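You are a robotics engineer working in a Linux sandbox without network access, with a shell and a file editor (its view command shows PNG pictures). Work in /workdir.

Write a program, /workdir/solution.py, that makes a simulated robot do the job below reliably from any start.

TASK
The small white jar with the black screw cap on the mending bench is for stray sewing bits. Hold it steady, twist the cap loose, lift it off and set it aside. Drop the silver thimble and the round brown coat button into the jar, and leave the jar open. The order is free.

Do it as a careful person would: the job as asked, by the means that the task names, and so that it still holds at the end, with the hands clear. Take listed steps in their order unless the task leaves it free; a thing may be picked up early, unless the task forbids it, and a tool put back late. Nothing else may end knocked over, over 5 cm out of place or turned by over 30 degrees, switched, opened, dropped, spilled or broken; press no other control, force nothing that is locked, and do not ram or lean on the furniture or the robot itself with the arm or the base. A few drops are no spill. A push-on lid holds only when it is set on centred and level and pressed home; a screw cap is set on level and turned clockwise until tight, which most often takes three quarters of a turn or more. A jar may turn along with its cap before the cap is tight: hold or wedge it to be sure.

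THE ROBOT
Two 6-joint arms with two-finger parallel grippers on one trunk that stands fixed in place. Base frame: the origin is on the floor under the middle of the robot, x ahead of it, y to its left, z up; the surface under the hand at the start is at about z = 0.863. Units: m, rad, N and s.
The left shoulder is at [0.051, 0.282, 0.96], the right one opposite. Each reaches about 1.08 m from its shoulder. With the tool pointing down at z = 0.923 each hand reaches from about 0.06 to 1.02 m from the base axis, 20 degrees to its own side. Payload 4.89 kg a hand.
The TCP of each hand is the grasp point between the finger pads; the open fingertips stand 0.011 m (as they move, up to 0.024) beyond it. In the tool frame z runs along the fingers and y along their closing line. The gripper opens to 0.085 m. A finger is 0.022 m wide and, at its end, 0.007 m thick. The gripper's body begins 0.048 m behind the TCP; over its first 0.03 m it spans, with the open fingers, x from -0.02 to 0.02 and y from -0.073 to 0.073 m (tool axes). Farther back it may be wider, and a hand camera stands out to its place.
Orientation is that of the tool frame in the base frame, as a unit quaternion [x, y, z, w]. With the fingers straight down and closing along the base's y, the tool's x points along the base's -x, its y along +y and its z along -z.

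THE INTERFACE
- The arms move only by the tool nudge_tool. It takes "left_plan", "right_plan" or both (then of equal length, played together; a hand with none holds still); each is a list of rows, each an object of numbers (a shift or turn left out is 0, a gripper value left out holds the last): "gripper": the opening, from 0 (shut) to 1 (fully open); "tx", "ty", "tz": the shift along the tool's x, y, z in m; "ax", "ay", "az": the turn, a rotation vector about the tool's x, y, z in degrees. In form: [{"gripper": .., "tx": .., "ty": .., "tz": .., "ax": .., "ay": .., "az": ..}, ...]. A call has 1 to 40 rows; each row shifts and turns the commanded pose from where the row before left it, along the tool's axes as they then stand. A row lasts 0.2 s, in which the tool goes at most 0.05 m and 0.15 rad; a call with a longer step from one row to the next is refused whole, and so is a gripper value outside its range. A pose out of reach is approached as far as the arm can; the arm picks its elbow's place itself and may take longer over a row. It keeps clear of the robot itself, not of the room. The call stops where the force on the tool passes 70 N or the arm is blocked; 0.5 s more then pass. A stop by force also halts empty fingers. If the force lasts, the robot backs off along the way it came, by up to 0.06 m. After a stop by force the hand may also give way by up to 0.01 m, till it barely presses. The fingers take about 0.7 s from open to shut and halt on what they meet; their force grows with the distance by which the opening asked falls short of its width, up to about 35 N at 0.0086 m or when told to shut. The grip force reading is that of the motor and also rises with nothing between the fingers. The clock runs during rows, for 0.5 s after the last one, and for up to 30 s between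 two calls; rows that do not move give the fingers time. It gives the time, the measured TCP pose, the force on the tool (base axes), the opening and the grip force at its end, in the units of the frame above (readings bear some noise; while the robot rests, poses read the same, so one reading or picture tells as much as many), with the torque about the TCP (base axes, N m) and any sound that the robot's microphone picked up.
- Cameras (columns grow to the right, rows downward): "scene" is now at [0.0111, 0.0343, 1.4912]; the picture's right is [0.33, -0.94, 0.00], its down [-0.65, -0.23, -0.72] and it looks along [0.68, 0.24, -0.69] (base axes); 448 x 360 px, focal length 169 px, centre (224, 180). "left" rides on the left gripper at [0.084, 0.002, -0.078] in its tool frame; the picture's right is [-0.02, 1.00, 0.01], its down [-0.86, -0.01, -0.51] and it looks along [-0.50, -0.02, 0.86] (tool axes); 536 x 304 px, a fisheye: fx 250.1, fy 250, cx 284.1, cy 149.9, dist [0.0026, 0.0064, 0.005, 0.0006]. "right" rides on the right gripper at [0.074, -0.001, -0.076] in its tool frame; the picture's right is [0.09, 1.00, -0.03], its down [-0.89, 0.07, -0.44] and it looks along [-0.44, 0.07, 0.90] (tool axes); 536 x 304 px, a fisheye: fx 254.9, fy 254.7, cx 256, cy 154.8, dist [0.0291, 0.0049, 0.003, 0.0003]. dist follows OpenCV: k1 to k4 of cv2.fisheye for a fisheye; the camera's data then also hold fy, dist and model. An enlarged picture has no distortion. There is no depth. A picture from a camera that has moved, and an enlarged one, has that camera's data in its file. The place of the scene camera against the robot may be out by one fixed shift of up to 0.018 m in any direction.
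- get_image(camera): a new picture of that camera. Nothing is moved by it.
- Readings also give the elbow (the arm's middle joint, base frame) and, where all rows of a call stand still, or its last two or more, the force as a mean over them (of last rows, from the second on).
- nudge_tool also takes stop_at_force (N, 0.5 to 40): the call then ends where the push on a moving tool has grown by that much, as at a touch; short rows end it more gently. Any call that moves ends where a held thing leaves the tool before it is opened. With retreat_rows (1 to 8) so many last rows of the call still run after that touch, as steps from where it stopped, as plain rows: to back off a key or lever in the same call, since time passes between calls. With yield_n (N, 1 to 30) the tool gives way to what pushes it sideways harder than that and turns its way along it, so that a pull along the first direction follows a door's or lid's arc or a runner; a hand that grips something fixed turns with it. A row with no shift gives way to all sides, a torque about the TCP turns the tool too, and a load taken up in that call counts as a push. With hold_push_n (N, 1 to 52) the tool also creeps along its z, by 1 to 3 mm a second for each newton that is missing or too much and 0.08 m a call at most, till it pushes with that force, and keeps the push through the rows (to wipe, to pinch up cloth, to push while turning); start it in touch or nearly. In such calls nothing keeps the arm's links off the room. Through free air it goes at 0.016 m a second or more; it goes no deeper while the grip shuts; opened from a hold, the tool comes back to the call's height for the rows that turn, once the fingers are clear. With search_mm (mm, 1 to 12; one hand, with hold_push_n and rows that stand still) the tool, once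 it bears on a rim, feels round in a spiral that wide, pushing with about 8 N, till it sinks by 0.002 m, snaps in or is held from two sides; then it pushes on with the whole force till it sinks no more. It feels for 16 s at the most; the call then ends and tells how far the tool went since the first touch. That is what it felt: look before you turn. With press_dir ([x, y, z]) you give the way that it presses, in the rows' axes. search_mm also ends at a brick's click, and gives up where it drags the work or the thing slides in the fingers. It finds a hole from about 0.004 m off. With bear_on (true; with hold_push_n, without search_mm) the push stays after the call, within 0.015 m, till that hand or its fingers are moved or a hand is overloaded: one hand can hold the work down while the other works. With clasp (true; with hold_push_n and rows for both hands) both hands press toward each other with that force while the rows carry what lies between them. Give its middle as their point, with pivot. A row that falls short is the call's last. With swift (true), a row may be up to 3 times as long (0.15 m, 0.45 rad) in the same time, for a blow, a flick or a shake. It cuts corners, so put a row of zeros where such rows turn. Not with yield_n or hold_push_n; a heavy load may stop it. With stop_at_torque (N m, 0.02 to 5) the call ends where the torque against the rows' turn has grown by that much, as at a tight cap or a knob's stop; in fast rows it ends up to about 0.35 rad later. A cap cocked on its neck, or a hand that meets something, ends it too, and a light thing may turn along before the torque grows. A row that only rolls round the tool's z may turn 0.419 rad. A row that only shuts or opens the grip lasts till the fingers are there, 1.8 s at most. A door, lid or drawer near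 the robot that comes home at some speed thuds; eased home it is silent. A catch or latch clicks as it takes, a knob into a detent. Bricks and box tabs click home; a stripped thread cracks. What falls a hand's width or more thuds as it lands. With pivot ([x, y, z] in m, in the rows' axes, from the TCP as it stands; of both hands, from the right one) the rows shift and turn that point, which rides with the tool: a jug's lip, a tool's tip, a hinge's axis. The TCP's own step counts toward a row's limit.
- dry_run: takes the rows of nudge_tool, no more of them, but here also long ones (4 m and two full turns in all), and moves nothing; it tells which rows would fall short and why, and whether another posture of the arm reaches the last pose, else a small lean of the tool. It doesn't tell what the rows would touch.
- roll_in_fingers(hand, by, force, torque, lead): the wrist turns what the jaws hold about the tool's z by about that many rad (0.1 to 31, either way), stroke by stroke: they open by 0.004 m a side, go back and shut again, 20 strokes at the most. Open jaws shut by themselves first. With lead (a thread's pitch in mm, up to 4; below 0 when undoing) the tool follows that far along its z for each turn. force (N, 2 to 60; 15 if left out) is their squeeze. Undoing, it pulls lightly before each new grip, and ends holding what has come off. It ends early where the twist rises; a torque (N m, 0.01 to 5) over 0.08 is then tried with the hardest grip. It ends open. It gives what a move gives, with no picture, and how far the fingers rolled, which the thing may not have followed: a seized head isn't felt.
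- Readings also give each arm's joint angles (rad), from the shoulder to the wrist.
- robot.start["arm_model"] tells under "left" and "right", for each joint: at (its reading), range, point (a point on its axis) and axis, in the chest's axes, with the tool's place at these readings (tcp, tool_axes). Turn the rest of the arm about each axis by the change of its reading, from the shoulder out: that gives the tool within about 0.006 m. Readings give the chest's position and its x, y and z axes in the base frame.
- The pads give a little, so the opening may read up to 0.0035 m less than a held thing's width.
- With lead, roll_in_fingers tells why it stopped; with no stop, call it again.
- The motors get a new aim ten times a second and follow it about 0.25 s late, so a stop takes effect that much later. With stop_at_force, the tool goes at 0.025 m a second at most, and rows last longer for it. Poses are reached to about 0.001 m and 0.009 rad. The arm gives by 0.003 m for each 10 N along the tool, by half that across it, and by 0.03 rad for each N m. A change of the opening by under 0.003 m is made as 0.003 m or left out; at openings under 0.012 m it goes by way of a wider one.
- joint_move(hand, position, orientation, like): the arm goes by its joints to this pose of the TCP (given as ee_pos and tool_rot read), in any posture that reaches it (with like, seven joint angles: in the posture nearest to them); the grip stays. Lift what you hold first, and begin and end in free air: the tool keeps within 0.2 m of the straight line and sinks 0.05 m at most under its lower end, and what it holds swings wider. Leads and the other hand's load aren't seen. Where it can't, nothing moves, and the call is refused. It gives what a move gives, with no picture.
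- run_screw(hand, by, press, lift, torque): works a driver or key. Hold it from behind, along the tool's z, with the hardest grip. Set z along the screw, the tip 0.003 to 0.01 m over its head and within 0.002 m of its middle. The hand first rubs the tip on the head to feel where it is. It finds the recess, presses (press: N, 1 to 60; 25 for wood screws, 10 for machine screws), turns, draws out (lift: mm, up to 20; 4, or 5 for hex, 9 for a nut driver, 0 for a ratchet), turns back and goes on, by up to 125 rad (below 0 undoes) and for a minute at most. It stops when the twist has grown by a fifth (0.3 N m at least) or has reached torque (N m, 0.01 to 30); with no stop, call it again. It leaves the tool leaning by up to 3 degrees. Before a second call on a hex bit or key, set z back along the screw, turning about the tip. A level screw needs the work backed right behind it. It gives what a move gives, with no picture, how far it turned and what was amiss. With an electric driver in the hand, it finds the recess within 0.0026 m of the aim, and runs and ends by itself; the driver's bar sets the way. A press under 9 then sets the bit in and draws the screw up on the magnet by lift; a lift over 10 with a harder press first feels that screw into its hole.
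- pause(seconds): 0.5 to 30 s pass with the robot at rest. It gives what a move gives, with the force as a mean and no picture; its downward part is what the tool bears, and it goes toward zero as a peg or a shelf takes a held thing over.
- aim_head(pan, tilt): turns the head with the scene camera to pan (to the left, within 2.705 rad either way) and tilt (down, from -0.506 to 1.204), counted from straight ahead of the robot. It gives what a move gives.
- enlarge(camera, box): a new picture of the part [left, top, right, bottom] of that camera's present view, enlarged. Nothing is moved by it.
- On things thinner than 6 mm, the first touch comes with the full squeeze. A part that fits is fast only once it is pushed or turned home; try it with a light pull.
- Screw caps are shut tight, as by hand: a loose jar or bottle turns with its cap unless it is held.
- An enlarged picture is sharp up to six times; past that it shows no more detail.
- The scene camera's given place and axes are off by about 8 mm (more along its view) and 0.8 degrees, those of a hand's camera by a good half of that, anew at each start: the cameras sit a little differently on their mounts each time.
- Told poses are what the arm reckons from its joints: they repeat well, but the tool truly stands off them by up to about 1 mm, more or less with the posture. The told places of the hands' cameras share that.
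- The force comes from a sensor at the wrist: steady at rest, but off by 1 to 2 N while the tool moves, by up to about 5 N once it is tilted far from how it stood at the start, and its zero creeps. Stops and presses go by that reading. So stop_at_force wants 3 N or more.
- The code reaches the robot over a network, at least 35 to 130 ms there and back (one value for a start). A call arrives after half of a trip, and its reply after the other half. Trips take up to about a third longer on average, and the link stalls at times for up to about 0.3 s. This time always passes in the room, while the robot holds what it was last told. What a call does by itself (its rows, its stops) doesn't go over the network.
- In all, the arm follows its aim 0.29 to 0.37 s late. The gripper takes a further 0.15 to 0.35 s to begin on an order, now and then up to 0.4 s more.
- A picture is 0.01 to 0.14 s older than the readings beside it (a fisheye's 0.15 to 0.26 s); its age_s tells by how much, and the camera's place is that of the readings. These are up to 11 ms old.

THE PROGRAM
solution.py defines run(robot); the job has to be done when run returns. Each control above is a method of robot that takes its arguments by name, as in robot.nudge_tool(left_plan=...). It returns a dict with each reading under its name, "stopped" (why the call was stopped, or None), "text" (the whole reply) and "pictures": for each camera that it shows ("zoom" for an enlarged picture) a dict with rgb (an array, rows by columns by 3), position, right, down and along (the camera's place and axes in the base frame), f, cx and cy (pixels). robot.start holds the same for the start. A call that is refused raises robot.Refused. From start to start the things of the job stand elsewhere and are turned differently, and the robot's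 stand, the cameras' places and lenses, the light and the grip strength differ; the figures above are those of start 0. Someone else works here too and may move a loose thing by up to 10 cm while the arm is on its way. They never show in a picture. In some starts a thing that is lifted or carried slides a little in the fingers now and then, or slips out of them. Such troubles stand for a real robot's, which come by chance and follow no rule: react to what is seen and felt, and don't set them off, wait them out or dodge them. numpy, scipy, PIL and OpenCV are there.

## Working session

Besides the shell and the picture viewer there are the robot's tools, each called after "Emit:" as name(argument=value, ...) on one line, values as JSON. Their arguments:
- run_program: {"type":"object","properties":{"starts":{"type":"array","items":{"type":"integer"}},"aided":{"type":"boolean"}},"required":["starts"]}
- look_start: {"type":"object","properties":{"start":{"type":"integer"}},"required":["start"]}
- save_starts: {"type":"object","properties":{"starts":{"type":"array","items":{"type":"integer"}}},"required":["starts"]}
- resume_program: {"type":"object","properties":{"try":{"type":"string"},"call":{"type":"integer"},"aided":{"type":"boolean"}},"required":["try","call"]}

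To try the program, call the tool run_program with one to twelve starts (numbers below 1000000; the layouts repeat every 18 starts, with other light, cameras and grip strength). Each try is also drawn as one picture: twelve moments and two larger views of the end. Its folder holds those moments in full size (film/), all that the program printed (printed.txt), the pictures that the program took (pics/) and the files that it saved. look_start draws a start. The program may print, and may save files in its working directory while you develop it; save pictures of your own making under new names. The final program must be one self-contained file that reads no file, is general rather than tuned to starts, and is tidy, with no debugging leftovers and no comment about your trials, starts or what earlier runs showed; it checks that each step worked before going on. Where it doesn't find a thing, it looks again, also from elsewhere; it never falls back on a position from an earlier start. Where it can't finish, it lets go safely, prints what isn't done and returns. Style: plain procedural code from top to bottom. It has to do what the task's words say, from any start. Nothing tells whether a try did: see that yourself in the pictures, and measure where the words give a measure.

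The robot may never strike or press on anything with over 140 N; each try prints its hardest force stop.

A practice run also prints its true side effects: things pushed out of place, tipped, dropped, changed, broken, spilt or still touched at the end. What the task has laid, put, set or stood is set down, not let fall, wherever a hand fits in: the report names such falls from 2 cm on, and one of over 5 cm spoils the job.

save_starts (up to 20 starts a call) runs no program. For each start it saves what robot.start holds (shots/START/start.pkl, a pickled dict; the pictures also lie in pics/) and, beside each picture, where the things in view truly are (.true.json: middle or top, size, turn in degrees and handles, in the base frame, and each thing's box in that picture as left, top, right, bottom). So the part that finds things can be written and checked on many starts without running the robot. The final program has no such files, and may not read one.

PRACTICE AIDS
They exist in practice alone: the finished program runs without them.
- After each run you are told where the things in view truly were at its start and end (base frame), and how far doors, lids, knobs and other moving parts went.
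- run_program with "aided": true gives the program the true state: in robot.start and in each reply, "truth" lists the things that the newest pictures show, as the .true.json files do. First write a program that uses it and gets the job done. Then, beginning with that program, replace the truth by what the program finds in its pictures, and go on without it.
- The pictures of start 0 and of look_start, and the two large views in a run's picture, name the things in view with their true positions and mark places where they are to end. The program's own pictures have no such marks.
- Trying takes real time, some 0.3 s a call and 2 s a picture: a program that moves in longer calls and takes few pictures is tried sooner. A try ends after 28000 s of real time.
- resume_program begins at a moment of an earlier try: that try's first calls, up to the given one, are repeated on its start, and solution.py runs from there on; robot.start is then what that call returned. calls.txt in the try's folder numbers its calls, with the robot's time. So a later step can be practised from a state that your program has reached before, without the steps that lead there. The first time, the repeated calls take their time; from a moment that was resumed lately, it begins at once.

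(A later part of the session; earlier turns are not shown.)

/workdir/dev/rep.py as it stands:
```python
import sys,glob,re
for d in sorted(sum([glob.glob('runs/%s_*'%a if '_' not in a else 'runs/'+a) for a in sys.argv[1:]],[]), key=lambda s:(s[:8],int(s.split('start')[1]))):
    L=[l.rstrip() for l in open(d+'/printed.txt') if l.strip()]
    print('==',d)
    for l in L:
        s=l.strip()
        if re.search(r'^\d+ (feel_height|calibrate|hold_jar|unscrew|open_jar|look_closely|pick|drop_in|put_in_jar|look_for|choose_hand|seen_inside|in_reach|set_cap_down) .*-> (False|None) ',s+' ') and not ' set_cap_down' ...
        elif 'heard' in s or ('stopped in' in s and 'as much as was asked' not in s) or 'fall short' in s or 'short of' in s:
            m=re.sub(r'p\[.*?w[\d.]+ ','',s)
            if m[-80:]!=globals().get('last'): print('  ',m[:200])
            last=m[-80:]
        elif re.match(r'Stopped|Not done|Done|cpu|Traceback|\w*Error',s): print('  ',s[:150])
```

Emit:
run_program(starts=[0,1,2,3,4,5,6,7,8], aided=true)

```text
start 0: the program ran to its end; ended at 221 s after 345 calls; force stops 0; side effects: none; picture: runs/010_start0/film.png
truly, at the start (base frame, m): odds jar middle [0.396, 0.011, 0.9], turned -174.0 degrees; thimble middle [0.606, -0.027, 0.873], turned -161.0 degrees; coat button middle [0.264, 0.353, 0.865], turned 66.0 degrees; thread tension dial middle [0.75, 0.173, 1.098], turned to 90.0 degrees (shut 0.0, open 180.0); odds jar cap middle [0.396, 0.011, 0.932], turned -174.0 degrees; heat press clamp lever middle [0.733, 0.446, 1.076], turned to 100.0 degrees (shut 0.0, open 100.0); presser foot lever middle [0.795, 0.294, 1.026], slid to 0.0002 (shut 0.0, open 0.015); cocktail napkin middle [0.592, 0.194, 0.864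], its own corners [[0.499, 0.283, 0.864], [0.503, 0.106, 0.864], [0.68, 0.108, 0.864], [0.676, 0.285, 0.864]], 100% lying open; shuttle cover middle [0.711, 0.247, 0.904], turned to -0.0 degrees (shut 0.0, open 80.0); thread spool middle [0.512, -0.109, 0.888], turned -137.0 degrees; thread spool middle [0.838, 0.058, 1.158], turned -175.0 degrees; size tab middle [0.496, -0.045, 0.864], turned -120.0 degrees; iron-on patch middle [0.608, 0.417, 0.864], turned -161.0 degrees; iron-on patch middle [0.521, 0.486, 0.864], turned 160.0 degrees; coat button middle [0.577, 0.034, 0.865], turned -175.0 degrees; thread spool middle [0.548, -0.233, 0.888], turned -132.0 degrees
truly, at the end (base frame, m): odds jar middle [0.395, 0.011, 0.9], turned -175.0 degrees; thimble middle [0.382, 0.014, 0.875], turned -148.0 degrees; coat button middle [0.264, 0.353, 0.865], turned 66.0 degrees; thread spool middle [0.548, -0.233, 0.888], turned -132.0 degrees; odds jar cap middle [0.395, -0.119, 0.871], turned 76.0 degrees; sewing tape measure middle [0.592, -0.306, 0.87], turned 83.0 degrees; iron-on patch middle [0.521, 0.486, 0.864], turned 160.0 degrees; thread spool middle [0.512, -0.109, 0.888], turned -137.0 degrees; iron-on patch middle [0.608, 0.417, 0.864], turned -161.0 degrees; cocktail napkin middle [0.592, 0.194, 0.864], its own corners [[0.499, 0.283, 0.864], [0.503, 0.106, 0.864], [0.68, 0.108, 0.864], [0.676, 0.285, 0.864]], 100% lying open; lint roller middle [0.665, -0.427, 0.889], turned -168.0 degrees; heat press clamp lever middle [0.733, 0.446, 1.076], turned to 100.0 degrees (shut 0.0, open 100.0); empty bobbin middle [0.639, -0.211, 0.869], turned 153.0 degrees; heat press dial middle [0.627, 0.526, 0.894], turned to 0.0 degrees (shut 0.0, open 200.0); shuttle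 cover middle [0.711, 0.247, 0.904], turned to -0.0 degrees (shut 0.0, open 80.0); size tab middle [0.496, -0.045, 0.864], turned -120.0 degrees
truly, parts that move: thread tension dial turns from 0 (shut) to 180 (open) degrees: 90 at the start, 90 to 90 on the way, 90 at the end; heat press clamp lever turns from 0 (shut) to 100 (open) degrees: 100 at the start, 100 to 100 on the way, 100 at the end; presser foot lever slides from 0 (shut) to 15 (open) mm: 0.2 at the start, 0.2 to 0.2 on the way, 0.2 at the end; shuttle cover turns from 0 (shut) to 80 (open) degrees: -0 at the start, -0 to -0 on the way, -0 at the end; heat press dial turns from 0 (shut) to 200 (open) degrees: 0 at the start, 0 to 0 on the way, 0 at the end; stitch count dial turns from 0 (shut) to 90 (open) degrees: 0 at the start, 0 to 0 on the way, 0 at the end; sewing machine run switch turns from -10 (shut) to 10 (open) degrees: -10 at the start, -10 to -10 on the way, -10 at the end; sewing machine power switch turns from -10 (shut) to 10 (open) degrees: -10 at the start, -10 to -10 on the way, -10 at the end

start 1: the program ran to its end; ended at 220 s after 178 calls; force stops 0; side effects: none; picture: runs/010_start1/film.png
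truly, at the start (base frame, m): odds jar middle [0.32, -0.022, 0.888], turned 174.0 degrees; thimble middle [0.383, -0.026, 0.861], turned 12.0 degrees; coat button middle [0.387, 0.013, 0.853], turned -67.0 degrees; bobbin winder middle [0.765, -0.133, 1.129], slid to 0.0 (shut 0.0, open 0.014); sewing machine handwheel middle [0.792, -0.212, 1.062], turned to 0.0 degrees (shut 0.0, open 360.0); sewing machine run switch middle [0.729, -0.144, 0.977], turned to -10.0 degrees (shut -10.0, open 10.0); thread tension dial middle [0.744, 0.07, 1.087], turned to 90.0 degrees (shut 0.0, open 180.0); thread spool middle [0.551, -0.177, 0.877], turned -166.0 degrees; thread spool middle [0.485, -0.263, 0.877], turned -148.0 degrees; thread spool middle [0.817, -0.055, 1.147], turned 178.0 degrees; empty bobbin middle [0.558, -0.255, 0.858], turned 154.0 degrees; odds jar cap middle [0.32, -0.022, 0.921], turned 174.0 degrees; empty bobbin middle [0.634, -0.188, 0.858], turned -139.0 degrees; sewing machine power switch middle [0.704, -0.166, 0.89], turned to -10.0 degrees (shut -10.0, open 10.0); size tab middle [0.405, -0.162, 0.852], turned -59.0 degrees; cocktail napkin middle [0.59, 0.11, 0.852], its own corners [[0.508, 0.209, 0.852], [0.49, 0.033, 0.852], [0.667, 0.014, 0.853], [0.684, 0.19, 0.853]], 100% lying open
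truly, at the end (base frame, m): odds jar middle [0.322, -0.023, 0.888], turned 175.0 degrees; thimble middle [0.322, -0.024, 0.868], turned 2.0 degrees; coat button middle [0.321, -0.024, 0.857], turned -119.0 degrees; thread spool middle [0.485, -0.263, 0.877], turned -148.0 degrees; odds jar cap middle [0.316, -0.15, 0.859], turned 66.0 degrees; sewing tape measure middle [0.49, -0.414, 0.86], turned -68.0 degrees; size tab middle [0.405, -0.162, 0.852], turned -59.0 degrees; empty bobbin middle [0.558, -0.255, 0.858], turned 154.0 degrees; thread spool middle [0.551, -0.177, 0.877], turned -166.0 degrees; iron-on patch middle [0.577, 0.303, 0.853], turned -114.0 degrees; iron-on patch middle [0.608, 0.38, 0.853], turned -138.0 degrees; lint roller middle [0.619, -0.452, 0.877], turned -115.0 degrees; coat button middle [0.476, -0.044, 0.853], turned 178.0 degrees; denim offcut middle [0.583, 0.51, 0.853], its own corners [[0.514, 0.584, 0.853], [0.511, 0.446, 0.854], [0.648, 0.438, 0.853], [0.651, 0.575, 0.854]], 100% lying open; empty bobbin middle [0.634, -0.188, 0.858], turned -139.0 degrees; heat press dial middle [0.664, 0.435, 0.883], turned to 0.0 degrees (shut 0.0, open 200.0)
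truly, parts that move: bobbin winder slides from 0 (shut) to 14 (open) mm: 0 at the start, 0 to 0 on the way, 0 at the end; sewing machine handwheel turns from 0 (shut) to 360 (open) degrees: 0 at the start, 0 to 0 on the way, 0 at the end; sewing machine run switch turns from -10 (shut) to 10 (open) degrees: -10 at the start, -10 to -10 on the way, -10 at the end; thread tension dial turns from 0 (shut) to 180 (open) degrees: 90 at the start, 90 to 90 on the way, 90 at the end; sewing machine power switch turns from -10 (shut) to 10 (open) degrees: -10 at the start, -10 to -10 on the way, -10 at the end; heat press clamp lever turns from 0 (shut) to 100 (open) degrees: 100 at the start, 100 to 100 on the way, 100 at the end; heat press dial turns from 0 (shut) to 200 (open) degrees: 0 at the start, 0 to 0 on the way, 0 at the end; stitch count dial turns from 0 (shut) to 90 (open) degrees: 0 at the start, 0 to 0 on the way, 0 at the end

start 2: the program ran to its end; ended at 203 s after 133 calls; force stops 0; side effects: none; picture: runs/010_start2/film.png
truly, at the start (base frame, m): odds jar middle [0.269, -0.008, 0.89], turned -167.0 degrees; thimble middle [0.434, -0.161, 0.863], turned 110.0 degrees; coat button middle [0.393, 0.176, 0.855], turned 140.0 degrees; heat press clamp lever middle [0.712, 0.364, 1.066], turned to 100.0 degrees (shut 0.0, open 100.0); bobbin winder middle [0.737, -0.112, 1.131], slid to 0.0 (shut 0.0, open 0.014); presser foot lever middle [0.762, 0.207, 1.017], slid to 0.0002 (shut 0.0, open 0.015); sewing machine handwheel middle [0.767, -0.19, 1.063], turned to 0.0 degrees (shut 0.0, open 360.0); sewing machine run switch middle [0.701, -0.125, 0.978], turned to -10.0 degrees (shut -10.0, open 10.0); thread spool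 middle [0.785, -0.032, 1.148], turned -180.0 degrees; thread spool middle [0.473, -0.242, 0.878], turned 164.0 degrees; thread spool middle [0.541, -0.191, 0.878], turned 179.0 degrees; shuttle cover middle [0.675, 0.167, 0.894], turned to -0.0 degrees (shut 0.0, open 80.0); iron-on patch middle [0.487, 0.332, 0.854], turned -108.0 degrees; odds jar cap middle [0.269, -0.008, 0.922], turned -167.0 degrees; cocktail napkin middle [0.552, 0.124, 0.854], its own corners [[0.466, 0.219, 0.854], [0.455, 0.043, 0.854], [0.633, 0.031, 0.854], [0.643, 0.208, 0.854]], 100% lying open; iron-on patch middle [0.607, 0.308, 0.854], turned -170.0 degrees
truly, at the end (base frame, m): odds jar middle [0.268, -0.008, 0.89], turned -167.0 degrees; thimble middle [0.258, -0.025, 0.867], turned 30.0 degrees; coat button middle [0.277, 0.004, 0.859], turned 120.0 degrees; thread spool middle [0.473, -0.242, 0.878], turned 164.0 degrees; iron-on patch middle [0.487, 0.332, 0.854], turned -108.0 degrees; odds jar cap middle [0.341, -0.117, 0.861], turned 82.0 degrees; empty bobbin middle [0.536, -0.291, 0.859], turned -178.0 degrees; thread spool middle [0.541, -0.191, 0.878], turned 179.0 degrees; lint roller middle [0.561, -0.505, 0.879], turned 151.0 degrees; sewing tape measure middle [0.59, -0.352, 0.861], turned -67.0 degrees; iron-on patch middle [0.607, 0.308, 0.854], turned -170.0 degrees; heat press clamp lever middle [0.712, 0.364, 1.066], turned to 100.0 degrees (shut 0.0, open 100.0); denim offcut middle [0.529, 0.523, 0.855], its own corners [[0.458, 0.594, 0.855], [0.46, 0.457, 0.856], [0.597, 0.454, 0.854], [0.595, 0.591, 0.856]], 100% lying open; heat press dial middle [0.613, 0.452, 0.884], turned to 0.0 degrees (shut 0.0, open 200.0); size tab middle [0.401, -0.034, 0.854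], turned -40.0 degrees; empty bobbin middle [0.591, -0.18, 0.859], turned 176.0 degrees
truly, parts that move: heat press clamp lever turns from 0 (shut) to 100 (open) degrees: 100 at the start, 100 to 100 on the way, 100 at the end; bobbin winder slides from 0 (shut) to 14 (open) mm: 0 at the start, 0 to 0 on the way, 0 at the end; presser foot lever slides from 0 (shut) to 15 (open) mm: 0.2 at the start, 0.2 to 0.2 on the way, 0.2 at the end; sewing machine handwheel turns from 0 (shut) to 360 (open) degrees: 0 at the start, 0 to 0 on the way, 0 at the end; sewing machine run switch turns from -10 (shut) to 10 (open) degrees: -10 at the start, -10 to -10 on the way, -10 at the end; shuttle cover turns from 0 (shut) to 80 (open) degrees: -0 at the start, -0 to -0 on the way, -0 at the end; heat press dial turns from 0 (shut) to 200 (open) degrees: 0 at the start, 0 to 0 on the way, 0 at the end; thread tension dial turns from 0 (shut) to 180 (open) degrees: 90 at the start, 90 to 90 on the way, 90 at the end

start 3: the program ran to its end; ended at 215 s after 143 calls; force stops 0; side effects: none; picture: runs/010_start3/film.png
truly, at the start (base frame, m): odds jar middle [0.277, 0.038, 0.891], turned -178.0 degrees; thimble middle [0.372, -0.263, 0.864], turned -79.0 degrees; coat button middle [0.355, 0.365, 0.856], turned -130.0 degrees; heat press clamp lever middle [0.734, 0.439, 1.067], turned to 100.0 degrees (shut 0.0, open 100.0); thread spool middle [0.496, -0.099, 0.879], turned -177.0 degrees; bobbin winder middle [0.769, -0.037, 1.131], slid to 0.0 (shut 0.0, open 0.014); presser foot lever middle [0.787, 0.283, 1.017], slid to 0.0002 (shut 0.0, open 0.015); iron-on patch middle [0.564, 0.405, 0.855], turned 177.0 degrees; thread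 spool middle [0.531, -0.217, 0.879], turned 145.0 degrees; iron-on patch middle [0.499, 0.455, 0.855], turned 159.0 degrees; needle bar middle [0.77, 0.243, 0.983], slid to -0.0 (shut 0.0, open 0.014); size tab middle [0.403, -0.081, 0.855], turned -136.0 degrees; empty bobbin middle [0.565, -0.105, 0.86], turned 130.0 degrees; sewing machine run switch middle [0.734, -0.05, 0.979], turned to -10.0 degrees (shut -10.0, open 10.0); heat press dial middle [0.633, 0.524, 0.885], turned to 0.0 degrees (shut 0.0, open 200.0); odds jar cap middle [0.277, 0.038, 0.923], turned -178.0 degrees
truly, at the end (base frame, m): odds jar middle [0.276, 0.038, 0.891], turned -178.0 degrees; thimble middle [0.275, 0.035, 0.871], turned -86.0 degrees; coat button middle [0.277, 0.039, 0.86], turned -135.0 degrees; sewing tape measure middle [0.517, -0.291, 0.862], turned 50.0 degrees; thread spool middle [0.531, -0.217, 0.879], turned 145.0 degrees; iron-on patch middle [0.499, 0.455, 0.855], turned 159.0 degrees; odds jar cap middle [0.317, -0.086, 0.862], turned 71.0 degrees; lint roller middle [0.619, -0.391, 0.88], turned 172.0 degrees; size tab middle [0.403, -0.081, 0.855], turned -136.0 degrees; iron-on patch middle [0.564, 0.405, 0.855], turned 177.0 degrees; thread spool middle [0.496, -0.099, 0.879], turned -177.0 degrees; empty bobbin middle [0.591, -0.206, 0.86], turned -132.0 degrees; cocktail napkin middle [0.579, 0.195, 0.855], its own corners [[0.491, 0.289, 0.855], [0.485, 0.112, 0.855], [0.662, 0.104, 0.855], [0.668, 0.281, 0.855]], 100% lying open; empty bobbin middle [0.565, -0.105, 0.86], turned 130.0 degrees; coat button middle [0.436, 0.033, 0.856], turned -178.0 degrees; heat press clamp lever middle [0.734, 0.439, 1.067], turned to 100.0 degrees (shut 0.0, open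 100.0)
truly, parts that move: heat press clamp lever turns from 0 (shut) to 100 (open) degrees: 100 at the start, 100 to 100 on the way, 100 at the end; bobbin winder slides from 0 (shut) to 14 (open) mm: 0 at the start, 0 to 0 on the way, 0 at the end; presser foot lever slides from 0 (shut) to 15 (open) mm: 0.2 at the start, 0.2 to 0.2 on the way, 0.2 at the end; needle bar slides from 0 (shut) to 14 (open) mm: -0 at the start, -0 to -0 on the way, -0 at the end; sewing machine run switch turns from -10 (shut) to 10 (open) degrees: -10 at the start, -10 to -10 on the way, -10 at the end; heat press dial turns from 0 (shut) to 200 (open) degrees: 0 at the start, 0 to 0 on the way, 0 at the end; sewing machine handwheel turns from 0 (shut) to 360 (open) degrees: 0 at the start, 0 to 0 on the way, 0 at the end; shuttle cover turns from 0 (shut) to 80 (open) degrees: -0 at the start, -0 to -0 on the way, -0 at the end

start 4: the program ran to its end; ended at 386 s after 290 calls; force stops 0; side effects: none; picture: runs/010_start4/film.png
truly, at the start (base frame, m): odds jar middle [0.233, 0.037, 0.89], turned 165.0 degrees; thimble middle [0.344, -0.121, 0.863], turned -120.0 degrees; coat button middle [0.304, 0.064, 0.855], turned -53.0 degrees; thread tension dial middle [0.703, 0.135, 1.088], turned to 90.0 degrees (shut 0.0, open 180.0); needle bar middle [0.741, 0.212, 0.982], slid to -0.0 (shut 0.0, open 0.014); presser foot lever middle [0.76, 0.251, 1.017], slid to 0.0002 (shut 0.0, open 0.015); shuttle cover middle [0.673, 0.213, 0.894], turned to -0.0 degrees (shut 0.0, open 80.0); heat press clamp lever middle [0.714, 0.408, 1.066], turned to 100.0 degrees (shut 0.0, open 100.0); cocktail napkin middle [0.549, 0.172, 0.854], its own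 corners [[0.465, 0.27, 0.854], [0.45, 0.093, 0.854], [0.627, 0.078, 0.854], [0.642, 0.254, 0.854]], 100% lying open; thread spool middle [0.779, 0.011, 1.148], turned 179.0 degrees; sewing machine middle [0.759, 0.061, 1.011], turned -91.0 degrees; bobbin winder middle [0.728, -0.068, 1.13], slid to 0.0 (shut 0.0, open 0.014); iron-on patch middle [0.599, 0.368, 0.854], turned -156.0 degrees; stitch count dial middle [0.666, -0.007, 0.891], turned to 0.0 degrees (shut 0.0, open 90.0); sewing machine run switch middle [0.692, -0.08, 0.978], turned to -10.0 degrees (shut -10.0, open 10.0); thread spool middle [0.454, -0.109, 0.878], turned 142.0 degrees
truly, at the end (base frame, m): odds jar middle [0.254, 0.098, 0.89], turned -176.0 degrees; thimble middle [0.254, 0.096, 0.87], turned -114.0 degrees; coat button middle [0.251, 0.094, 0.859], turned -19.0 degrees; sewing tape measure middle [0.475, -0.349, 0.861], turned 95.0 degrees; iron-on patch middle [0.489, 0.401, 0.854], turned 142.0 degrees; lint roller middle [0.535, -0.467, 0.879], turned -174.0 degrees; odds jar cap middle [0.269, -0.09, 0.861], turned 49.0 degrees; thread spool middle [0.454, -0.109, 0.878], turned 142.0 degrees; thread spool middle [0.528, -0.147, 0.878], turned 135.0 degrees; empty bobbin middle [0.554, -0.22, 0.859], turned -152.0 degrees; denim offcut middle [0.535, 0.572, 0.855], its own corners [[0.465, 0.645, 0.855], [0.464, 0.507, 0.856], [0.601, 0.501, 0.854], [0.602, 0.638, 0.856]], 100% lying open; iron-on patch middle [0.599, 0.368, 0.854], turned -156.0 degrees; heat press dial middle [0.617, 0.498, 0.884], turned to 0.0 degrees (shut 0.0, open 200.0); heat press clamp lever middle [0.714, 0.408, 1.066], turned to 100.0 degrees (shut 0.0, open 100.0); cocktail napkin middle [0.549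, 0.172, 0.854], its own corners [[0.465, 0.27, 0.854], [0.45, 0.093, 0.854], [0.627, 0.078, 0.854], [0.642, 0.254, 0.854]], 100% lying open; empty bobbin middle [0.601, -0.142, 0.859], turned -130.0 degrees
truly, parts that move: thread tension dial turns from 0 (shut) to 180 (open) degrees: 90 at the start, 90 to 90 on the way, 90 at the end; needle bar slides from 0 (shut) to 14 (open) mm: -0 at the start, -0 to -0 on the way, -0 at the end; presser foot lever slides from 0 (shut) to 15 (open) mm: 0.2 at the start, 0.2 to 0.2 on the way, 0.2 at the end; shuttle cover turns from 0 (shut) to 80 (open) degrees: -0 at the start, -0 to -0 on the way, -0 at the end; heat press clamp lever turns from 0 (shut) to 100 (open) degrees: 100 at the start, 100 to 100 on the way, 100 at the end; bobbin winder slides from 0 (shut) to 14 (open) mm: 0 at the start, 0 to 0 on the way, 0 at the end; stitch count dial turns from 0 (shut) to 90 (open) degrees: 0 at the start, 0 to 0 on the way, 0 at the end; sewing machine run switch turns from -10 (shut) to 10 (open) degrees: -10 at the start, -10 to -10 on the way, -10 at the end

start 5: the program ran to its end; ended at 222 s after 144 calls; force stops 0; side effects: none; picture: runs/010_start5/film.png
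truly, at the start (base frame, m): odds jar middle [0.614, -0.111, 0.892], turned 175.0 degrees; thimble middle [0.7, -0.251, 0.866], turned 135.0 degrees; coat button middle [0.464, 0.232, 0.857], turned 142.0 degrees; odds jar cap middle [0.614, -0.111, 0.925], turned 175.0 degrees
truly, at the end (base frame, m): odds jar middle [0.614, -0.111, 0.892], turned 175.0 degrees; thimble middle [0.611, -0.121, 0.871], turned -134.0 degrees; coat button middle [0.613, -0.11, 0.861], turned 167.0 degrees; iron-on patch middle [0.76, 0.347, 0.857], turned 165.0 degrees; odds jar cap middle [0.613, -0.24, 0.863], turned 65.0 degrees; thread spool middle [0.801, -0.32, 0.881], turned -118.0 degrees; heat press clamp lever middle [0.942, 0.333, 1.069], turned to 100.0 degrees (shut 0.0, open 100.0); iron-on patch middle [0.8, 0.283, 0.857], turned 153.0 degrees; denim offcut middle [0.744, 0.472, 0.857], its own corners [[0.665, 0.535, 0.857], [0.682, 0.399, 0.858], [0.818, 0.411, 0.857], [0.802, 0.547, 0.858]], 100% lying open; lint roller middle [0.869, -0.55, 0.881], turned 147.0 degrees; thread spool middle [0.796, -0.217, 0.881], turned 154.0 degrees; size tab middle [0.749, -0.183, 0.856], turned -138.0 degrees; sewing tape measure middle [0.888, -0.435, 0.863], turned -99.0 degrees; empty bobbin middle [0.899, -0.295, 0.862], turned 175.0 degrees; cocktail napkin middle [0.808, 0.077, 0.856], its own corners [[0.713, 0.163, 0.856], [0.721, -0.013, 0.856], [0.898, -0.006, 0.857], [0.89, 0.171, 0.857]], 100% lying open; presser foot lever middle [1.008, 0.182, 1.019], slid to 0.0002 (shut 0.0, open 0.015)
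truly, parts that move: heat press clamp lever turns from 0 (shut) to 100 (open) degrees: 100 at the start, 100 to 100 on the way, 100 at the end; heat press dial turns from 0 (shut) to 200 (open) degrees: 0 at the start, 0 to 0 on the way, 0 at the end; heat press switch turns from -10 (shut) to 10 (open) degrees: -10 at the start, -10 to -10 on the way, -10 at the end; presser foot lever slides from 0 (shut) to 15 (open) mm: 0.2 at the start, 0.2 to 0.2 on the way, 0.2 at the end; shuttle cover turns from 0 (shut) to 80 (open) degrees: -0 at the start, -0 to -0 on the way, -0 at the end; needle bar slides from 0 (shut) to 14 (open) mm: -0 at the start, -0 to -0 on the way, -0 at the end; stitch count dial turns from 0 (shut) to 90 (open) degrees: 0 at the start, 0 to 0 on the way, 0 at the end; sewing machine run switch turns from -10 (shut) to 10 (open) degrees: -10 at the start, -10 to -10 on the way, -10 at the end

start 6: the program ran to its end; ended at 244 s after 179 calls; force stops 0; side effects: none; picture: runs/010_start6/film.png
truly, at the start (base frame, m): odds jar middle [0.373, -0.112, 0.905], turned 168.0 degrees; thimble middle [0.449, -0.123, 0.878], turned 0.0 degrees; coat button middle [0.454, 0.116, 0.87], turned -4.0 degrees; bobbin winder middle [0.828, -0.258, 1.146], slid to 0.0 (shut 0.0, open 0.014); thread spool middle [0.559, -0.366, 0.893], turned 174.0 degrees; thread spool middle [0.53, -0.282, 0.893], turned 146.0 degrees; odds jar cap middle [0.373, -0.112, 0.937], turned 168.0 degrees; sewing machine handwheel middle [0.851, -0.338, 1.078], turned to 0.0 degrees (shut 0.0, open 360.0); sewing machine run switch middle [0.792, -0.267, 0.993], turned to -10.0 degrees (shut -10.0, open 10.0); sewing tape measure middle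 [0.594, -0.464, 0.876], turned 2.0 degrees; empty bobbin middle [0.646, -0.416, 0.874], turned 128.0 degrees; size tab middle [0.473, -0.18, 0.869], turned -151.0 degrees; empty bobbin middle [0.695, -0.337, 0.874], turned 148.0 degrees; thread spool middle [0.884, -0.182, 1.163], turned 175.0 degrees; coat button middle [0.531, -0.152, 0.87], turned 175.0 degrees; sewing machine power switch middle [0.765, -0.287, 0.906], turned to -10.0 degrees (shut -10.0, open 10.0)
truly, at the end (base frame, m): odds jar middle [0.373, -0.112, 0.905], turned 168.0 degrees; thimble middle [0.371, -0.095, 0.88], turned 133.0 degrees; coat button middle [0.392, -0.109, 0.874], turned 5.0 degrees; thread spool middle [0.559, -0.366, 0.893], turned 174.0 degrees; odds jar cap middle [0.372, -0.241, 0.876], turned 59.0 degrees; thread spool middle [0.53, -0.282, 0.893], turned 146.0 degrees; sewing tape measure middle [0.594, -0.464, 0.876], turned 2.0 degrees; size tab middle [0.473, -0.18, 0.869], turned -151.0 degrees; empty bobbin middle [0.646, -0.416, 0.874], turned 128.0 degrees; coat button middle [0.531, -0.152, 0.87], turned 175.0 degrees; denim offcut middle [0.681, 0.394, 0.87], its own corners [[0.617, 0.472, 0.87], [0.606, 0.335, 0.871], [0.742, 0.32, 0.869], [0.753, 0.456, 0.871]], 100% lying open; empty bobbin middle [0.695, -0.337, 0.874], turned 148.0 degrees; lint roller middle [0.692, -0.63, 0.894], turned 156.0 degrees; iron-on patch middle [0.698, 0.268, 0.869], turned 145.0 degrees; iron-on patch middle [0.692, 0.2, 0.869], turned -130.0 degrees
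truly, parts that move: bobbin winder slides from 0 (shut) to 14 (open) mm: 0 at the start, 0 to 0 on the way, 0 at the end; sewing machine handwheel turns from 0 (shut) to 360 (open) degrees: 0 at the start, 0 to 0 on the way, 0 at the end; sewing machine run switch turns from -10 (shut) to 10 (open) degrees: -10 at the start, -10 to -10 on the way, -10 at the end; sewing machine power switch turns from -10 (shut) to 10 (open) degrees: -10 at the start, -10 to -10 on the way, -10 at the end; heat press dial turns from 0 (shut) to 200 (open) degrees: 0 at the start, 0 to 0 on the way, 0 at the end; stitch count dial turns from 0 (shut) to 90 (open) degrees: 0 at the start, 0 to 0 on the way, 0 at the end; thread tension dial turns from 0 (shut) to 180 (open) degrees: 90 at the start, 90 to 90 on the way, 90 at the end; shuttle cover turns from 0 (shut) to 80 (open) degrees: -0 at the start, -0 to -0 on the way, -0 at the end

start 7: the program ran to its end; ended at 205 s after 138 calls; force stops 0; side effects: none; picture: runs/010_start7/film.png
truly, at the start (base frame, m): odds jar middle [0.387, -0.043, 0.904], turned 172.0 degrees; thimble middle [0.46, -0.266, 0.877], turned 132.0 degrees; coat button middle [0.417, 0.138, 0.869], turned -130.0 degrees; odds jar cap middle [0.387, -0.043, 0.937], turned 172.0 degrees; thread tension dial middle [0.736, 0.083, 1.103], turned to 90.0 degrees (shut 0.0, open 180.0); sewing machine handwheel middle [0.796, -0.197, 1.078], turned to 0.0 degrees (shut 0.0, open 360.0); bobbin winder middle [0.766, -0.12, 1.145], slid to 0.0 (shut 0.0, open 0.014); thread spool middle [0.515, -0.291, 0.893], turned 167.0 degrees; cocktail napkin middle [0.58, 0.116, 0.868], its own corners [[0.494, 0.211, 0.868], [0.484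, 0.035, 0.868], [0.661, 0.023, 0.869], [0.671, 0.2, 0.869]], 100% lying open; sewing machine run switch middle [0.73, -0.132, 0.993], turned to -10.0 degrees (shut -10.0, open 10.0); empty bobbin middle [0.632, -0.291, 0.874], turned 129.0 degrees; coat button middle [0.57, -0.042, 0.869], turned -179.0 degrees; sewing tape measure middle [0.595, -0.414, 0.875], turned -82.0 degrees; thread spool middle [0.504, -0.202, 0.893], turned -147.0 degrees; shuttle cover middle [0.703, 0.16, 0.908], turned to -0.0 degrees (shut 0.0, open 80.0); empty bobbin middle [0.575, -0.178, 0.874], turned 171.0 degrees
truly, at the end (base frame, m): odds jar middle [0.387, -0.044, 0.904], turned 172.0 degrees; thimble middle [0.399, -0.023, 0.879], turned -63.0 degrees; coat button middle [0.386, -0.044, 0.873], turned -137.0 degrees; thread spool middle [0.515, -0.291, 0.893], turned 167.0 degrees; thread spool middle [0.504, -0.202, 0.893], turned -147.0 degrees; odds jar cap middle [0.387, -0.173, 0.875], turned 62.0 degrees; iron-on patch middle [0.559, 0.311, 0.869], turned 151.0 degrees; lint roller middle [0.569, -0.521, 0.894], turned -173.0 degrees; sewing tape measure middle [0.595, -0.414, 0.875], turned -82.0 degrees; heat press clamp lever middle [0.74, 0.357, 1.081], turned to 100.0 degrees (shut 0.0, open 100.0); iron-on patch middle [0.599, 0.412, 0.869], turned 137.0 degrees; empty bobbin middle [0.632, -0.291, 0.874], turned 129.0 degrees; empty bobbin middle [0.575, -0.178, 0.874], turned 171.0 degrees; heat press dial middle [0.64, 0.444, 0.899], turned to 0.0 degrees (shut 0.0, open 200.0); size tab middle [0.541, -0.143, 0.868], turned -111.0 degrees; denim offcut middle [0.556, 0.515, 0.87], its own corners [[0.485, 0.586, 0.869], [0.487, 0.449, 0.87], [0.624, 0.447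, 0.869], [0.622, 0.584, 0.87]], 100% lying open
truly, parts that move: thread tension dial turns from 0 (shut) to 180 (open) degrees: 90 at the start, 90 to 90 on the way, 90 at the end; sewing machine handwheel turns from 0 (shut) to 360 (open) degrees: 0 at the start, 0 to 0 on the way, 0 at the end; bobbin winder slides from 0 (shut) to 14 (open) mm: 0 at the start, 0 to 0 on the way, 0 at the end; sewing machine run switch turns from -10 (shut) to 10 (open) degrees: -10 at the start, -10 to -10 on the way, -10 at the end; shuttle cover turns from 0 (shut) to 80 (open) degrees: -0 at the start, -0 to -0 on the way, -0 at the end; heat press clamp lever turns from 0 (shut) to 100 (open) degrees: 100 at the start, 100 to 100 on the way, 100 at the end; label text dial turns from 0 (shut) to 180 (open) degrees: 0 at the start, 0 to 0 on the way, 0 at the end; bobbins drawer slides from 0 (shut) to 110 (open) mm: -0 at the start, -0 to -0 on the way, -0 at the end

start 8: the program ran to its end; ended at 220 s after 161 calls; force stops 0; side effects: none; picture: runs/010_start8/film.png
truly, at the start (base frame, m): odds jar middle [0.393, -0.001, 0.896], turned -171.0 degrees; thimble middle [0.327, -0.191, 0.87], turned -131.0 degrees; coat button middle [0.305, -0.037, 0.861], turned 19.0 degrees; thread tension dial middle [0.728, 0.153, 1.095], turned to 90.0 degrees (shut 0.0, open 180.0); needle bar middle [0.763, 0.231, 0.988], slid to -0.0 (shut 0.0, open 0.014); bobbin winder middle [0.761, -0.05, 1.137], slid to 0.0 (shut 0.0, open 0.014); presser foot lever middle [0.781, 0.27, 1.023], slid to 0.0002 (shut 0.0, open 0.015); cocktail napkin middle [0.572, 0.183, 0.861], its own corners [[0.485, 0.278, 0.861], [0.477, 0.101, 0.861], [0.655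, 0.092, 0.861], [0.662, 0.269, 0.861]], 100% lying open; odds jar cap middle [0.393, -0.001, 0.929], turned -171.0 degrees; shuttle cover middle [0.695, 0.229, 0.9], turned to -0.0 degrees (shut 0.0, open 80.0); sewing machine middle [0.787, 0.081, 1.017], turned -89.0 degrees; coat button middle [0.549, 0.025, 0.861], turned -179.0 degrees; sewing machine run switch middle [0.726, -0.062, 0.985], turned to -10.0 degrees (shut -10.0, open 10.0); stitch count dial middle [0.697, 0.009, 0.898], turned to 0.0 degrees (shut 0.0, open 90.0); heat press clamp lever middle [0.729, 0.426, 1.073], turned to 100.0 degrees (shut 0.0, open 100.0); sewing machine handwheel middle [0.792, -0.127, 1.07], turned to 0.0 degrees (shut 0.0, open 360.0)
truly, at the end (base frame, m): odds jar middle [0.392, -0.001, 0.896], turned -172.0 degrees; thimble middle [0.4, -0.02, 0.872], turned -51.0 degrees; coat button middle [0.391, 0.002, 0.865], turned 22.0 degrees; sewing tape measure middle [0.49, -0.335, 0.867], turned -85.0 degrees; thread spool middle [0.489, -0.17, 0.885], turned -178.0 degrees; iron-on patch middle [0.533, 0.399, 0.861], turned -179.0 degrees; odds jar cap middle [0.394, -0.132, 0.867], turned 78.0 degrees; lint roller middle [0.635, -0.387, 0.886], turned 133.0 degrees; thread spool middle [0.502, -0.119, 0.885], turned -133.0 degrees; empty bobbin middle [0.58, -0.203, 0.866], turned -168.0 degrees; iron-on patch middle [0.593, 0.409, 0.861], turned -167.0 degrees; heat press clamp lever middle [0.729, 0.426, 1.073], turned to 100.0 degrees (shut 0.0, open 100.0); cocktail napkin middle [0.572, 0.183, 0.861], its own corners [[0.485, 0.278, 0.861], [0.477, 0.101, 0.861], [0.655, 0.092, 0.861], [0.662, 0.269, 0.861]], 100% lying open; thread tension dial middle [0.728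, 0.153, 1.095], turned to 90.0 degrees (shut 0.0, open 180.0); empty bobbin middle [0.635, -0.186, 0.866], turned -123.0 degrees; heat press dial middle [0.628, 0.512, 0.891], turned to 0.0 degrees (shut 0.0, open 200.0)
truly, parts that move: thread tension dial turns from 0 (shut) to 180 (open) degrees: 90 at the start, 90 to 90 on the way, 90 at the end; needle bar slides from 0 (shut) to 14 (open) mm: -0 at the start, -0 to -0 on the way, -0 at the end; bobbin winder slides from 0 (shut) to 14 (open) mm: 0 at the start, 0 to 0 on the way, 0 at the end; presser foot lever slides from 0 (shut) to 15 (open) mm: 0.2 at the start, 0.2 to 0.2 on the way, 0.2 at the end; shuttle cover turns from 0 (shut) to 80 (open) degrees: -0 at the start, -0 to -0 on the way, -0 at the end; sewing machine run switch turns from -10 (shut) to 10 (open) degrees: -10 at the start, -10 to -10 on the way, -10 at the end; stitch count dial turns from 0 (shut) to 90 (open) degrees: 0 at the start, 0 to 0 on the way, 0 at the end; heat press clamp lever turns from 0 (shut) to 100 (open) degrees: 100 at the start, 100 to 100 on the way, 100 at the end
```

```bash
cd /workdir && python dev/rep.py 010
```

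```text
== runs/010_start0
   141 in_reach  left list4 -> False
   141 in_reach  right list4 -> False
   141 choose_hand  [0.2662 0.3491 0.8623] -> None
   141 look_for  scene button [0.2662 0.3491 0.8623] list1 -> None
   141 look_for  right button [0.2662 0.3491 0.8623] list1 -> None
   141 look_for  left button [0.2662 0.3491 0.8623] list1 -> None
   152 look_for  left button [0.2662 0.3491 0.8623] list1 -> None
   157 look_for  left button [0.2662 0.3491 0.8623] list1 -> None
   162 look_for  left button [0.2662 0.3491 0.8623] list1 -> None
   169 look_for  right button [0.2662 0.3491 0.8623] list1 -> None
   174 look_for  right button [0.2662 0.3491 0.8623] list1 -> None
   178 look_for  right button [0.2662 0.3491 0.8623] list1 -> None
   183 put_in_jar  button -> False
   Not done: the brown button isn't in the jar
   cpu 12
== runs/010_start1
   141 look_for  scene button [ 0.3224 -0.0228  0.8512] list1 -> None
   182 look_for  scene thimble [ 0.3224 -0.0228  0.8512] list1 -> None
   Done: the thimble and the button are in the open jar.
   cpu 6
== runs/010_start2
   Done: the thimble and the button are in the open jar.
   cpu 5
== runs/010_start3
   Done: the thimble and the button are in the open jar.
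   cpu 5
== runs/010_start4
   145 open_jar  -> False
   166 hold_jar  -> False
   166 open_jar  -> False
   283 unscrew  -> False
   304 look_for  scene button [0.2545 0.0969 0.8526] list1 -> None
   345 look_for  scene thimble [0.2545 0.0975 0.8526] list1 -> None
   Done: the thimble and the button are in the open jar.
   cpu 13
== runs/010_start5
   Done: the thimble and the button are in the open jar.
   cpu 5
== runs/010_start6
   179 look_for  scene thimble [ 0.3735 -0.1121  0.8685] list1 -> None
   200 pick  right thimble fit(thimble 0.75 [ 0.452  -0.1216  0.8685]) -> False
   Done: the thimble and the button are in the open jar.
   cpu 6
== runs/010_start7
   Done: the thimble and the button are in the open jar.
   cpu 5
== runs/010_start8
   142 look_for  scene button [ 0.3924 -0.0016  0.8597] list1 -> None
   Done: the thimble and the button are in the open jar.
   cpu 5
```

```bash
cd /workdir && grep -v "^ *$" runs/010_start4/printed.txt | grep -v -e " move .*-> True" -e set_grip -e "TRUE odds jar cap" -e recognise -e " match  \(thimble\|button\|bobbin\)" | cut -c1-170 | awk '!(/TRUE odds jar/ && seen[substr($0,1,21)]++)' | sed -n 1,200p | grep -v " match " | head -90
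```

```text
TRUE odds jar ([0.233, 0.037, 0.89], 0) 165.0
TRUE thimble ([0.344, -0.121, 0.863], 0) -120.0
TRUE coat button ([0.304, 0.064, 0.855], 0) -53.0
0 set_up  ->  
> find_jar 
  7 sight_jar  scene [0.17  0.378 0.863] 0.0250 -> fit(shut jar 0.17 [0.2058 0.3944 0.863 ]) 
  7 sight_jar  scene [ 0.134 -0.198  0.863] 0.0250 -> fit(shut jar 0.16 [ 0.1493 -0.1969  0.863 ]) 
  7 sight_jar  scene [0.164 0.306 0.863] 0.0250 -> fit(shut jar 0.18 [0.1599 0.2878 0.863 ]) 
  7 sight_jar  scene [ 0.638 -0.096  0.863] 0.0250 -> fit(shut jar 0.24 [ 0.6472 -0.1128  0.863 ]) 
  7 sight_jar  scene [ 0.164 -0.3    0.863] 0.0250 -> fit(shut jar 0.20 [ 0.1545 -0.3024  0.863 ]) 
  7 sight_jar  scene [0.14  0.204 0.863] 0.0250 -> fit(open jar 0.16 [0.1612 0.213  0.863 ]) 
  7 sight_jar  scene [0.626 0.192 0.863] 0.0250 -> fit(open jar 0.24 [0.6383 0.1886 0.863 ]) 
  7 sight_jar  scene [ 0.17  -0.384  0.863] 0.0250 -> fit(shut jar 0.15 [ 0.1656 -0.42    0.863 ]) 
  7 sight_jar  right [ 0.524 -0.186  0.863] 0.0250 -> fit(shut jar 0.21 [ 0.551  -0.1707  0.863 ]) 
  7 sight_jar  right [ 0.2   -0.096  0.863] 0.0250 -> fit(None 0.00 None) 
  7 sight_jar  right [0.248 0.006 0.863] 0.0250 -> fit(shut jar 0.80 [0.2297 0.0233 0.863 ]) 
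TRUE coat button ([0.392, 0.017, 0.855], 0) 179.0
13 find_jar  -> fit(shut jar 0.80 [0.2297 0.0233 0.863 ]) 
> feel_height 
  16 sight_jar  right [0.2297 0.0233 0.863 ] 0.0450 -> fit(shut jar 0.86 [0.2249 0.0333 0.863 ]) 
  25 move  right [0.2249 0.0333 0.939 ] 0.0020 5 -> False p[0.2253, 0.0335, 0.9536] F[-0.1, -0.2, 1.4] Tz0.01 w0.0201 ["stopped in row 21 (right hand): the force on the t
  28 sight_jar  right [0.2249 0.0333 0.863 ] 0.0120 -> fit(shut jar 0.84 [0.2249 0.034  0.863 ]) 
28 feel_height  -> True 
> calibrate  right
  32 sight_jar  right [0.2249 0.034  0.8526] 0.0300 -> fit(shut jar 0.80 [0.2289 0.0394 0.8526]) 
  35 sight_jar  right [0.2289 0.0394 0.8526] 0.0300 -> fit(shut jar 0.85 [0.2285 0.034  0.8526]) 
  38 sight_jar  right [0.2285 0.034  0.8526] 0.0300 -> fit(shut jar 0.89 [0.2349 0.0332 0.8526]) 
41 calibrate  right -> True {'scene': array([0., 0., 0.]), 'left': array([0., 0., 0.]), 'right': array([-0.0057,  0.003 ,  0.005 ])}[0.2328 0.0372 0.8526]
> calibrate  left
  44 sight_jar  left [0.2328 0.0372 0.8526] 0.0300 -> fit(shut jar 0.82 [0.2304 0.0385 0.8526]) 
  48 sight_jar  left [0.2304 0.0385 0.8526] 0.0300 -> fit(shut jar 0.83 [0.2319 0.0344 0.8526]) 
  51 sight_jar  left [0.2319 0.0344 0.8526] 0.0300 -> fit(shut jar 0.88 [0.2342 0.0335 0.8526]) 
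54 calibrate  left -> True {'scene': array([0., 0., 0.]), 'left': array([ 0.0001,  0.0021, -0.0057]), 'right': array([-0.0057,  0.003 ,  0.005 ])}[0.2332 0.0366 0.8526]
  54 sight_jar  scene [0.2332 0.0366 0.8526] 0.0400 -> fit(shut jar 0.82 [0.2506 0.0388 0.8526]) 
54 calibrate_scene  -> None {'scene': array([-0.0174, -0.0021,  0.    ]), 'left': array([ 0.0001,  0.0021, -0.0057]), 'right': array([-0.0057,  0.003 ,  0.005 ])}[0.2332 
> open_jar 
  > hold_jar 
    60 sight_jar  left [0.2332 0.0366 0.8526] 0.0120 -> fit(shut jar 0.84 [0.2334 0.0373 0.8526]) 
    65 sight_jar  left [0.2334 0.0373 0.8526] 0.0120 -> fit(shut jar 0.76 [0.2334 0.0373 0.8526]) 
TRUE odds jar ([0.234, 0.037, 0.89], 0) 166.0
  69 hold_jar  -> True 
  69 places_for_cap  -> list3[ 0.2684 -0.0897  0.8526] 
  > unscrew 
  112 unscrew  -> True 
  > set_cap_down  list3[ 0.2684 -0.0897  0.8526]
    120 move  right [ 0.2684 -0.0897  0.8634] 0.0020 5 -> False p[0.2687, -0.0896, 0.8746] F[-0.2, 0.3, 0.6] Tz0.01 w0.0601 ["stopped in row 17 (right hand): the force on
  124 set_cap_down  list3[ 0.2684 -0.0897  0.8526] -> None 
  > find_jar 
    140 sight_jar  scene [0.146  0.414  0.8526] 0.0250 -> fit(shut jar 0.20 [0.1337 0.4317 0.8526]) 
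    140 sight_jar  scene [ 0.14   -0.42    0.8526] 0.0250 -> fit(shut jar 0.19 [ 0.1086 -0.397   0.8526]) 
    140 sight_jar  scene [ 0.524  -0.42    0.8526] 0.0250 -> fit(shut jar 0.21 [ 0.5681 -0.4266  0.8526]) 
    140 sight_jar  scene [ 0.626  -0.096   0.8526] 0.0250 -> fit(shut jar 0.23 [ 0.6414 -0.1151  0.8526]) 
    140 sight_jar  scene [ 0.236  -0.084   0.8526] 0.0250 -> fit(shut jar 0.49 [ 0.2426 -0.0805  0.8526]) 
    140 sight_jar  scene [ 0.122  -0.198   0.8526] 0.0250 -> fit(open jar 0.17 [ 0.1446 -0.2145  0.8526]) 
    140 sight_jar  scene [ 0.146  -0.36    0.8526] 0.0250 -> fit(shut jar 0.16 [ 0.161  -0.3471  0.8526]) 
    140 sight_jar  scene [ 0.146  -0.312   0.8526] 0.0250 -> fit(shut jar 0.25 [ 0.1382 -0.295   0.8526]) 
    140 sight_jar  right [ 0.446  -0.18    0.8526] 0.0250 -> fit(shut jar 0.18 [ 0.4719 -0.1641  0.8526]) 
    140 sight_jar  right [ 0.266  -0.138   0.8526] 0.0250 -> fit(open jar 0.47 [ 0.2644 -0.1289  0.8526]) 
    140 sight_jar  right [ 0.206  -0.222   0.8526] 0.0250 -> fit(shut jar 0.07 [ 0.2259 -0.2328  0.8526]) 
    140 sight_jar  right [ 0.644  -0.318   0.8526] 0.0250 -> fit(shut jar 0.23 [ 0.6679 -0.3135  0.8526]) 
    140 sight_jar  right [ 0.212  -0.186   0.8526] 0.0250 -> fit(shut jar 0.10 [ 0.2154 -0.1564  0.8526]) 
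    140 sight_jar  right [ 0.212  -0.018   0.8526] 0.0250 -> fit(shut jar 0.57 [0.2324 0.0244 0.8526]) 
  145 find_jar  -> fit(shut jar 0.57 [0.2324 0.0244 0.8526]) 
145 open_jar  -> False 
> find_jar 
  145 sight_jar  scene [0.152  0.378  0.8526] 0.0250 -> fit(shut jar 0.17 [0.1602 0.3466 0.8526]) 
  145 sight_jar  scene [0.14   0.414  0.8526] 0.0250 -> fit(shut jar 0.21 [0.1315 0.431  0.8526]) 
  145 sight_jar  scene [ 0.14   -0.42    0.8526] 0.0250 -> fit(shut jar 0.19 [ 0.1333 -0.4317  0.8526]) 
  145 sight_jar  scene [ 0.524  -0.42    0.8526] 0.0250 -> fit(shut jar 0.23 [ 0.5539 -0.4229  0.8526]) 
  145 sight_jar  scene [ 0.236  -0.084   0.8526] 0.0250 -> fit(shut jar 0.50 [ 0.2426 -0.0805  0.8526]) 
  145 sight_jar  scene [ 0.626  -0.096   0.8526] 0.0250 -> fit(open jar 0.25 [ 0.6219 -0.1023  0.8526]) 
  145 sight_jar  scene [ 0.146  -0.36    0.8526] 0.0250 -> fit(shut jar 0.16 [ 0.1602 -0.3457  0.8526]) 
  145 sight_jar  scene [ 0.146  -0.312   0.8526] 0.0250 -> fit(shut jar 0.24 [ 0.1378 -0.2942  0.8526]) 
  145 sight_jar  right [ 0.446  -0.18    0.8526] 0.0250 -> fit(shut jar 0.18 [ 0.4719 -0.1641  0.8526]) 
  145 sight_jar  right [ 0.266  -0.138   0.8526] 0.0250 -> fit(open jar 0.47 [ 0.2644 -0.1289  0.8526]) 
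  145 sight_jar  right [ 0.206  -0.222   0.8526] 0.0250 -> fit(shut jar 0.07 [ 0.2258 -0.2351  0.8526]) 
  145 sight_jar  right [ 0.65   -0.318   0.8526] 0.0250 -> fit(shut jar 0.24 [ 0.6637 -0.3134  0.8526]) 
  145 sight_jar  right [ 0.212  -0.018   0.8526] 0.0250 -> fit(shut jar 0.57 [0.2324 0.0244 0.8526]) 
145 find_jar  -> fit(shut jar 0.57 [0.2324 0.0244 0.8526]) 
> open_jar 
  > hold_jar 
TRUE odds jar ([0.253, 0.092, 0.89], 0) 164.0
    156 sight_jar  left [0.2324 0.0244 0.8526] 0.0120 -> fit(shut jar 0.15 [0.2346 0.0231 0.8526]) 
  166 hold_jar  -> False 
166 open_jar  -> False 
> find_jar 
  166 sight_jar  scene [0.152  0.378  0.8526] 0.0250 -> fit(shut jar 0.18 [0.1599 0.3477 0.8526]) 
  166 sight_jar  scene [ 0.14   -0.42    0.8526] 0.0250 -> fit(shut jar 0.18 [ 0.1333 -0.4317  0.8526]) 
  166 sight_jar  scene [0.14   0.414  0.8526] 0.0250 -> fit(shut jar 0.21 [0.1313 0.4301 0.8526]) 
  166 sight_jar  scene [ 0.524  -0.42    0.8526] 0.0250 -> fit(shut jar 0.21 [ 0.5681 -0.4267  0.8526]) 
```

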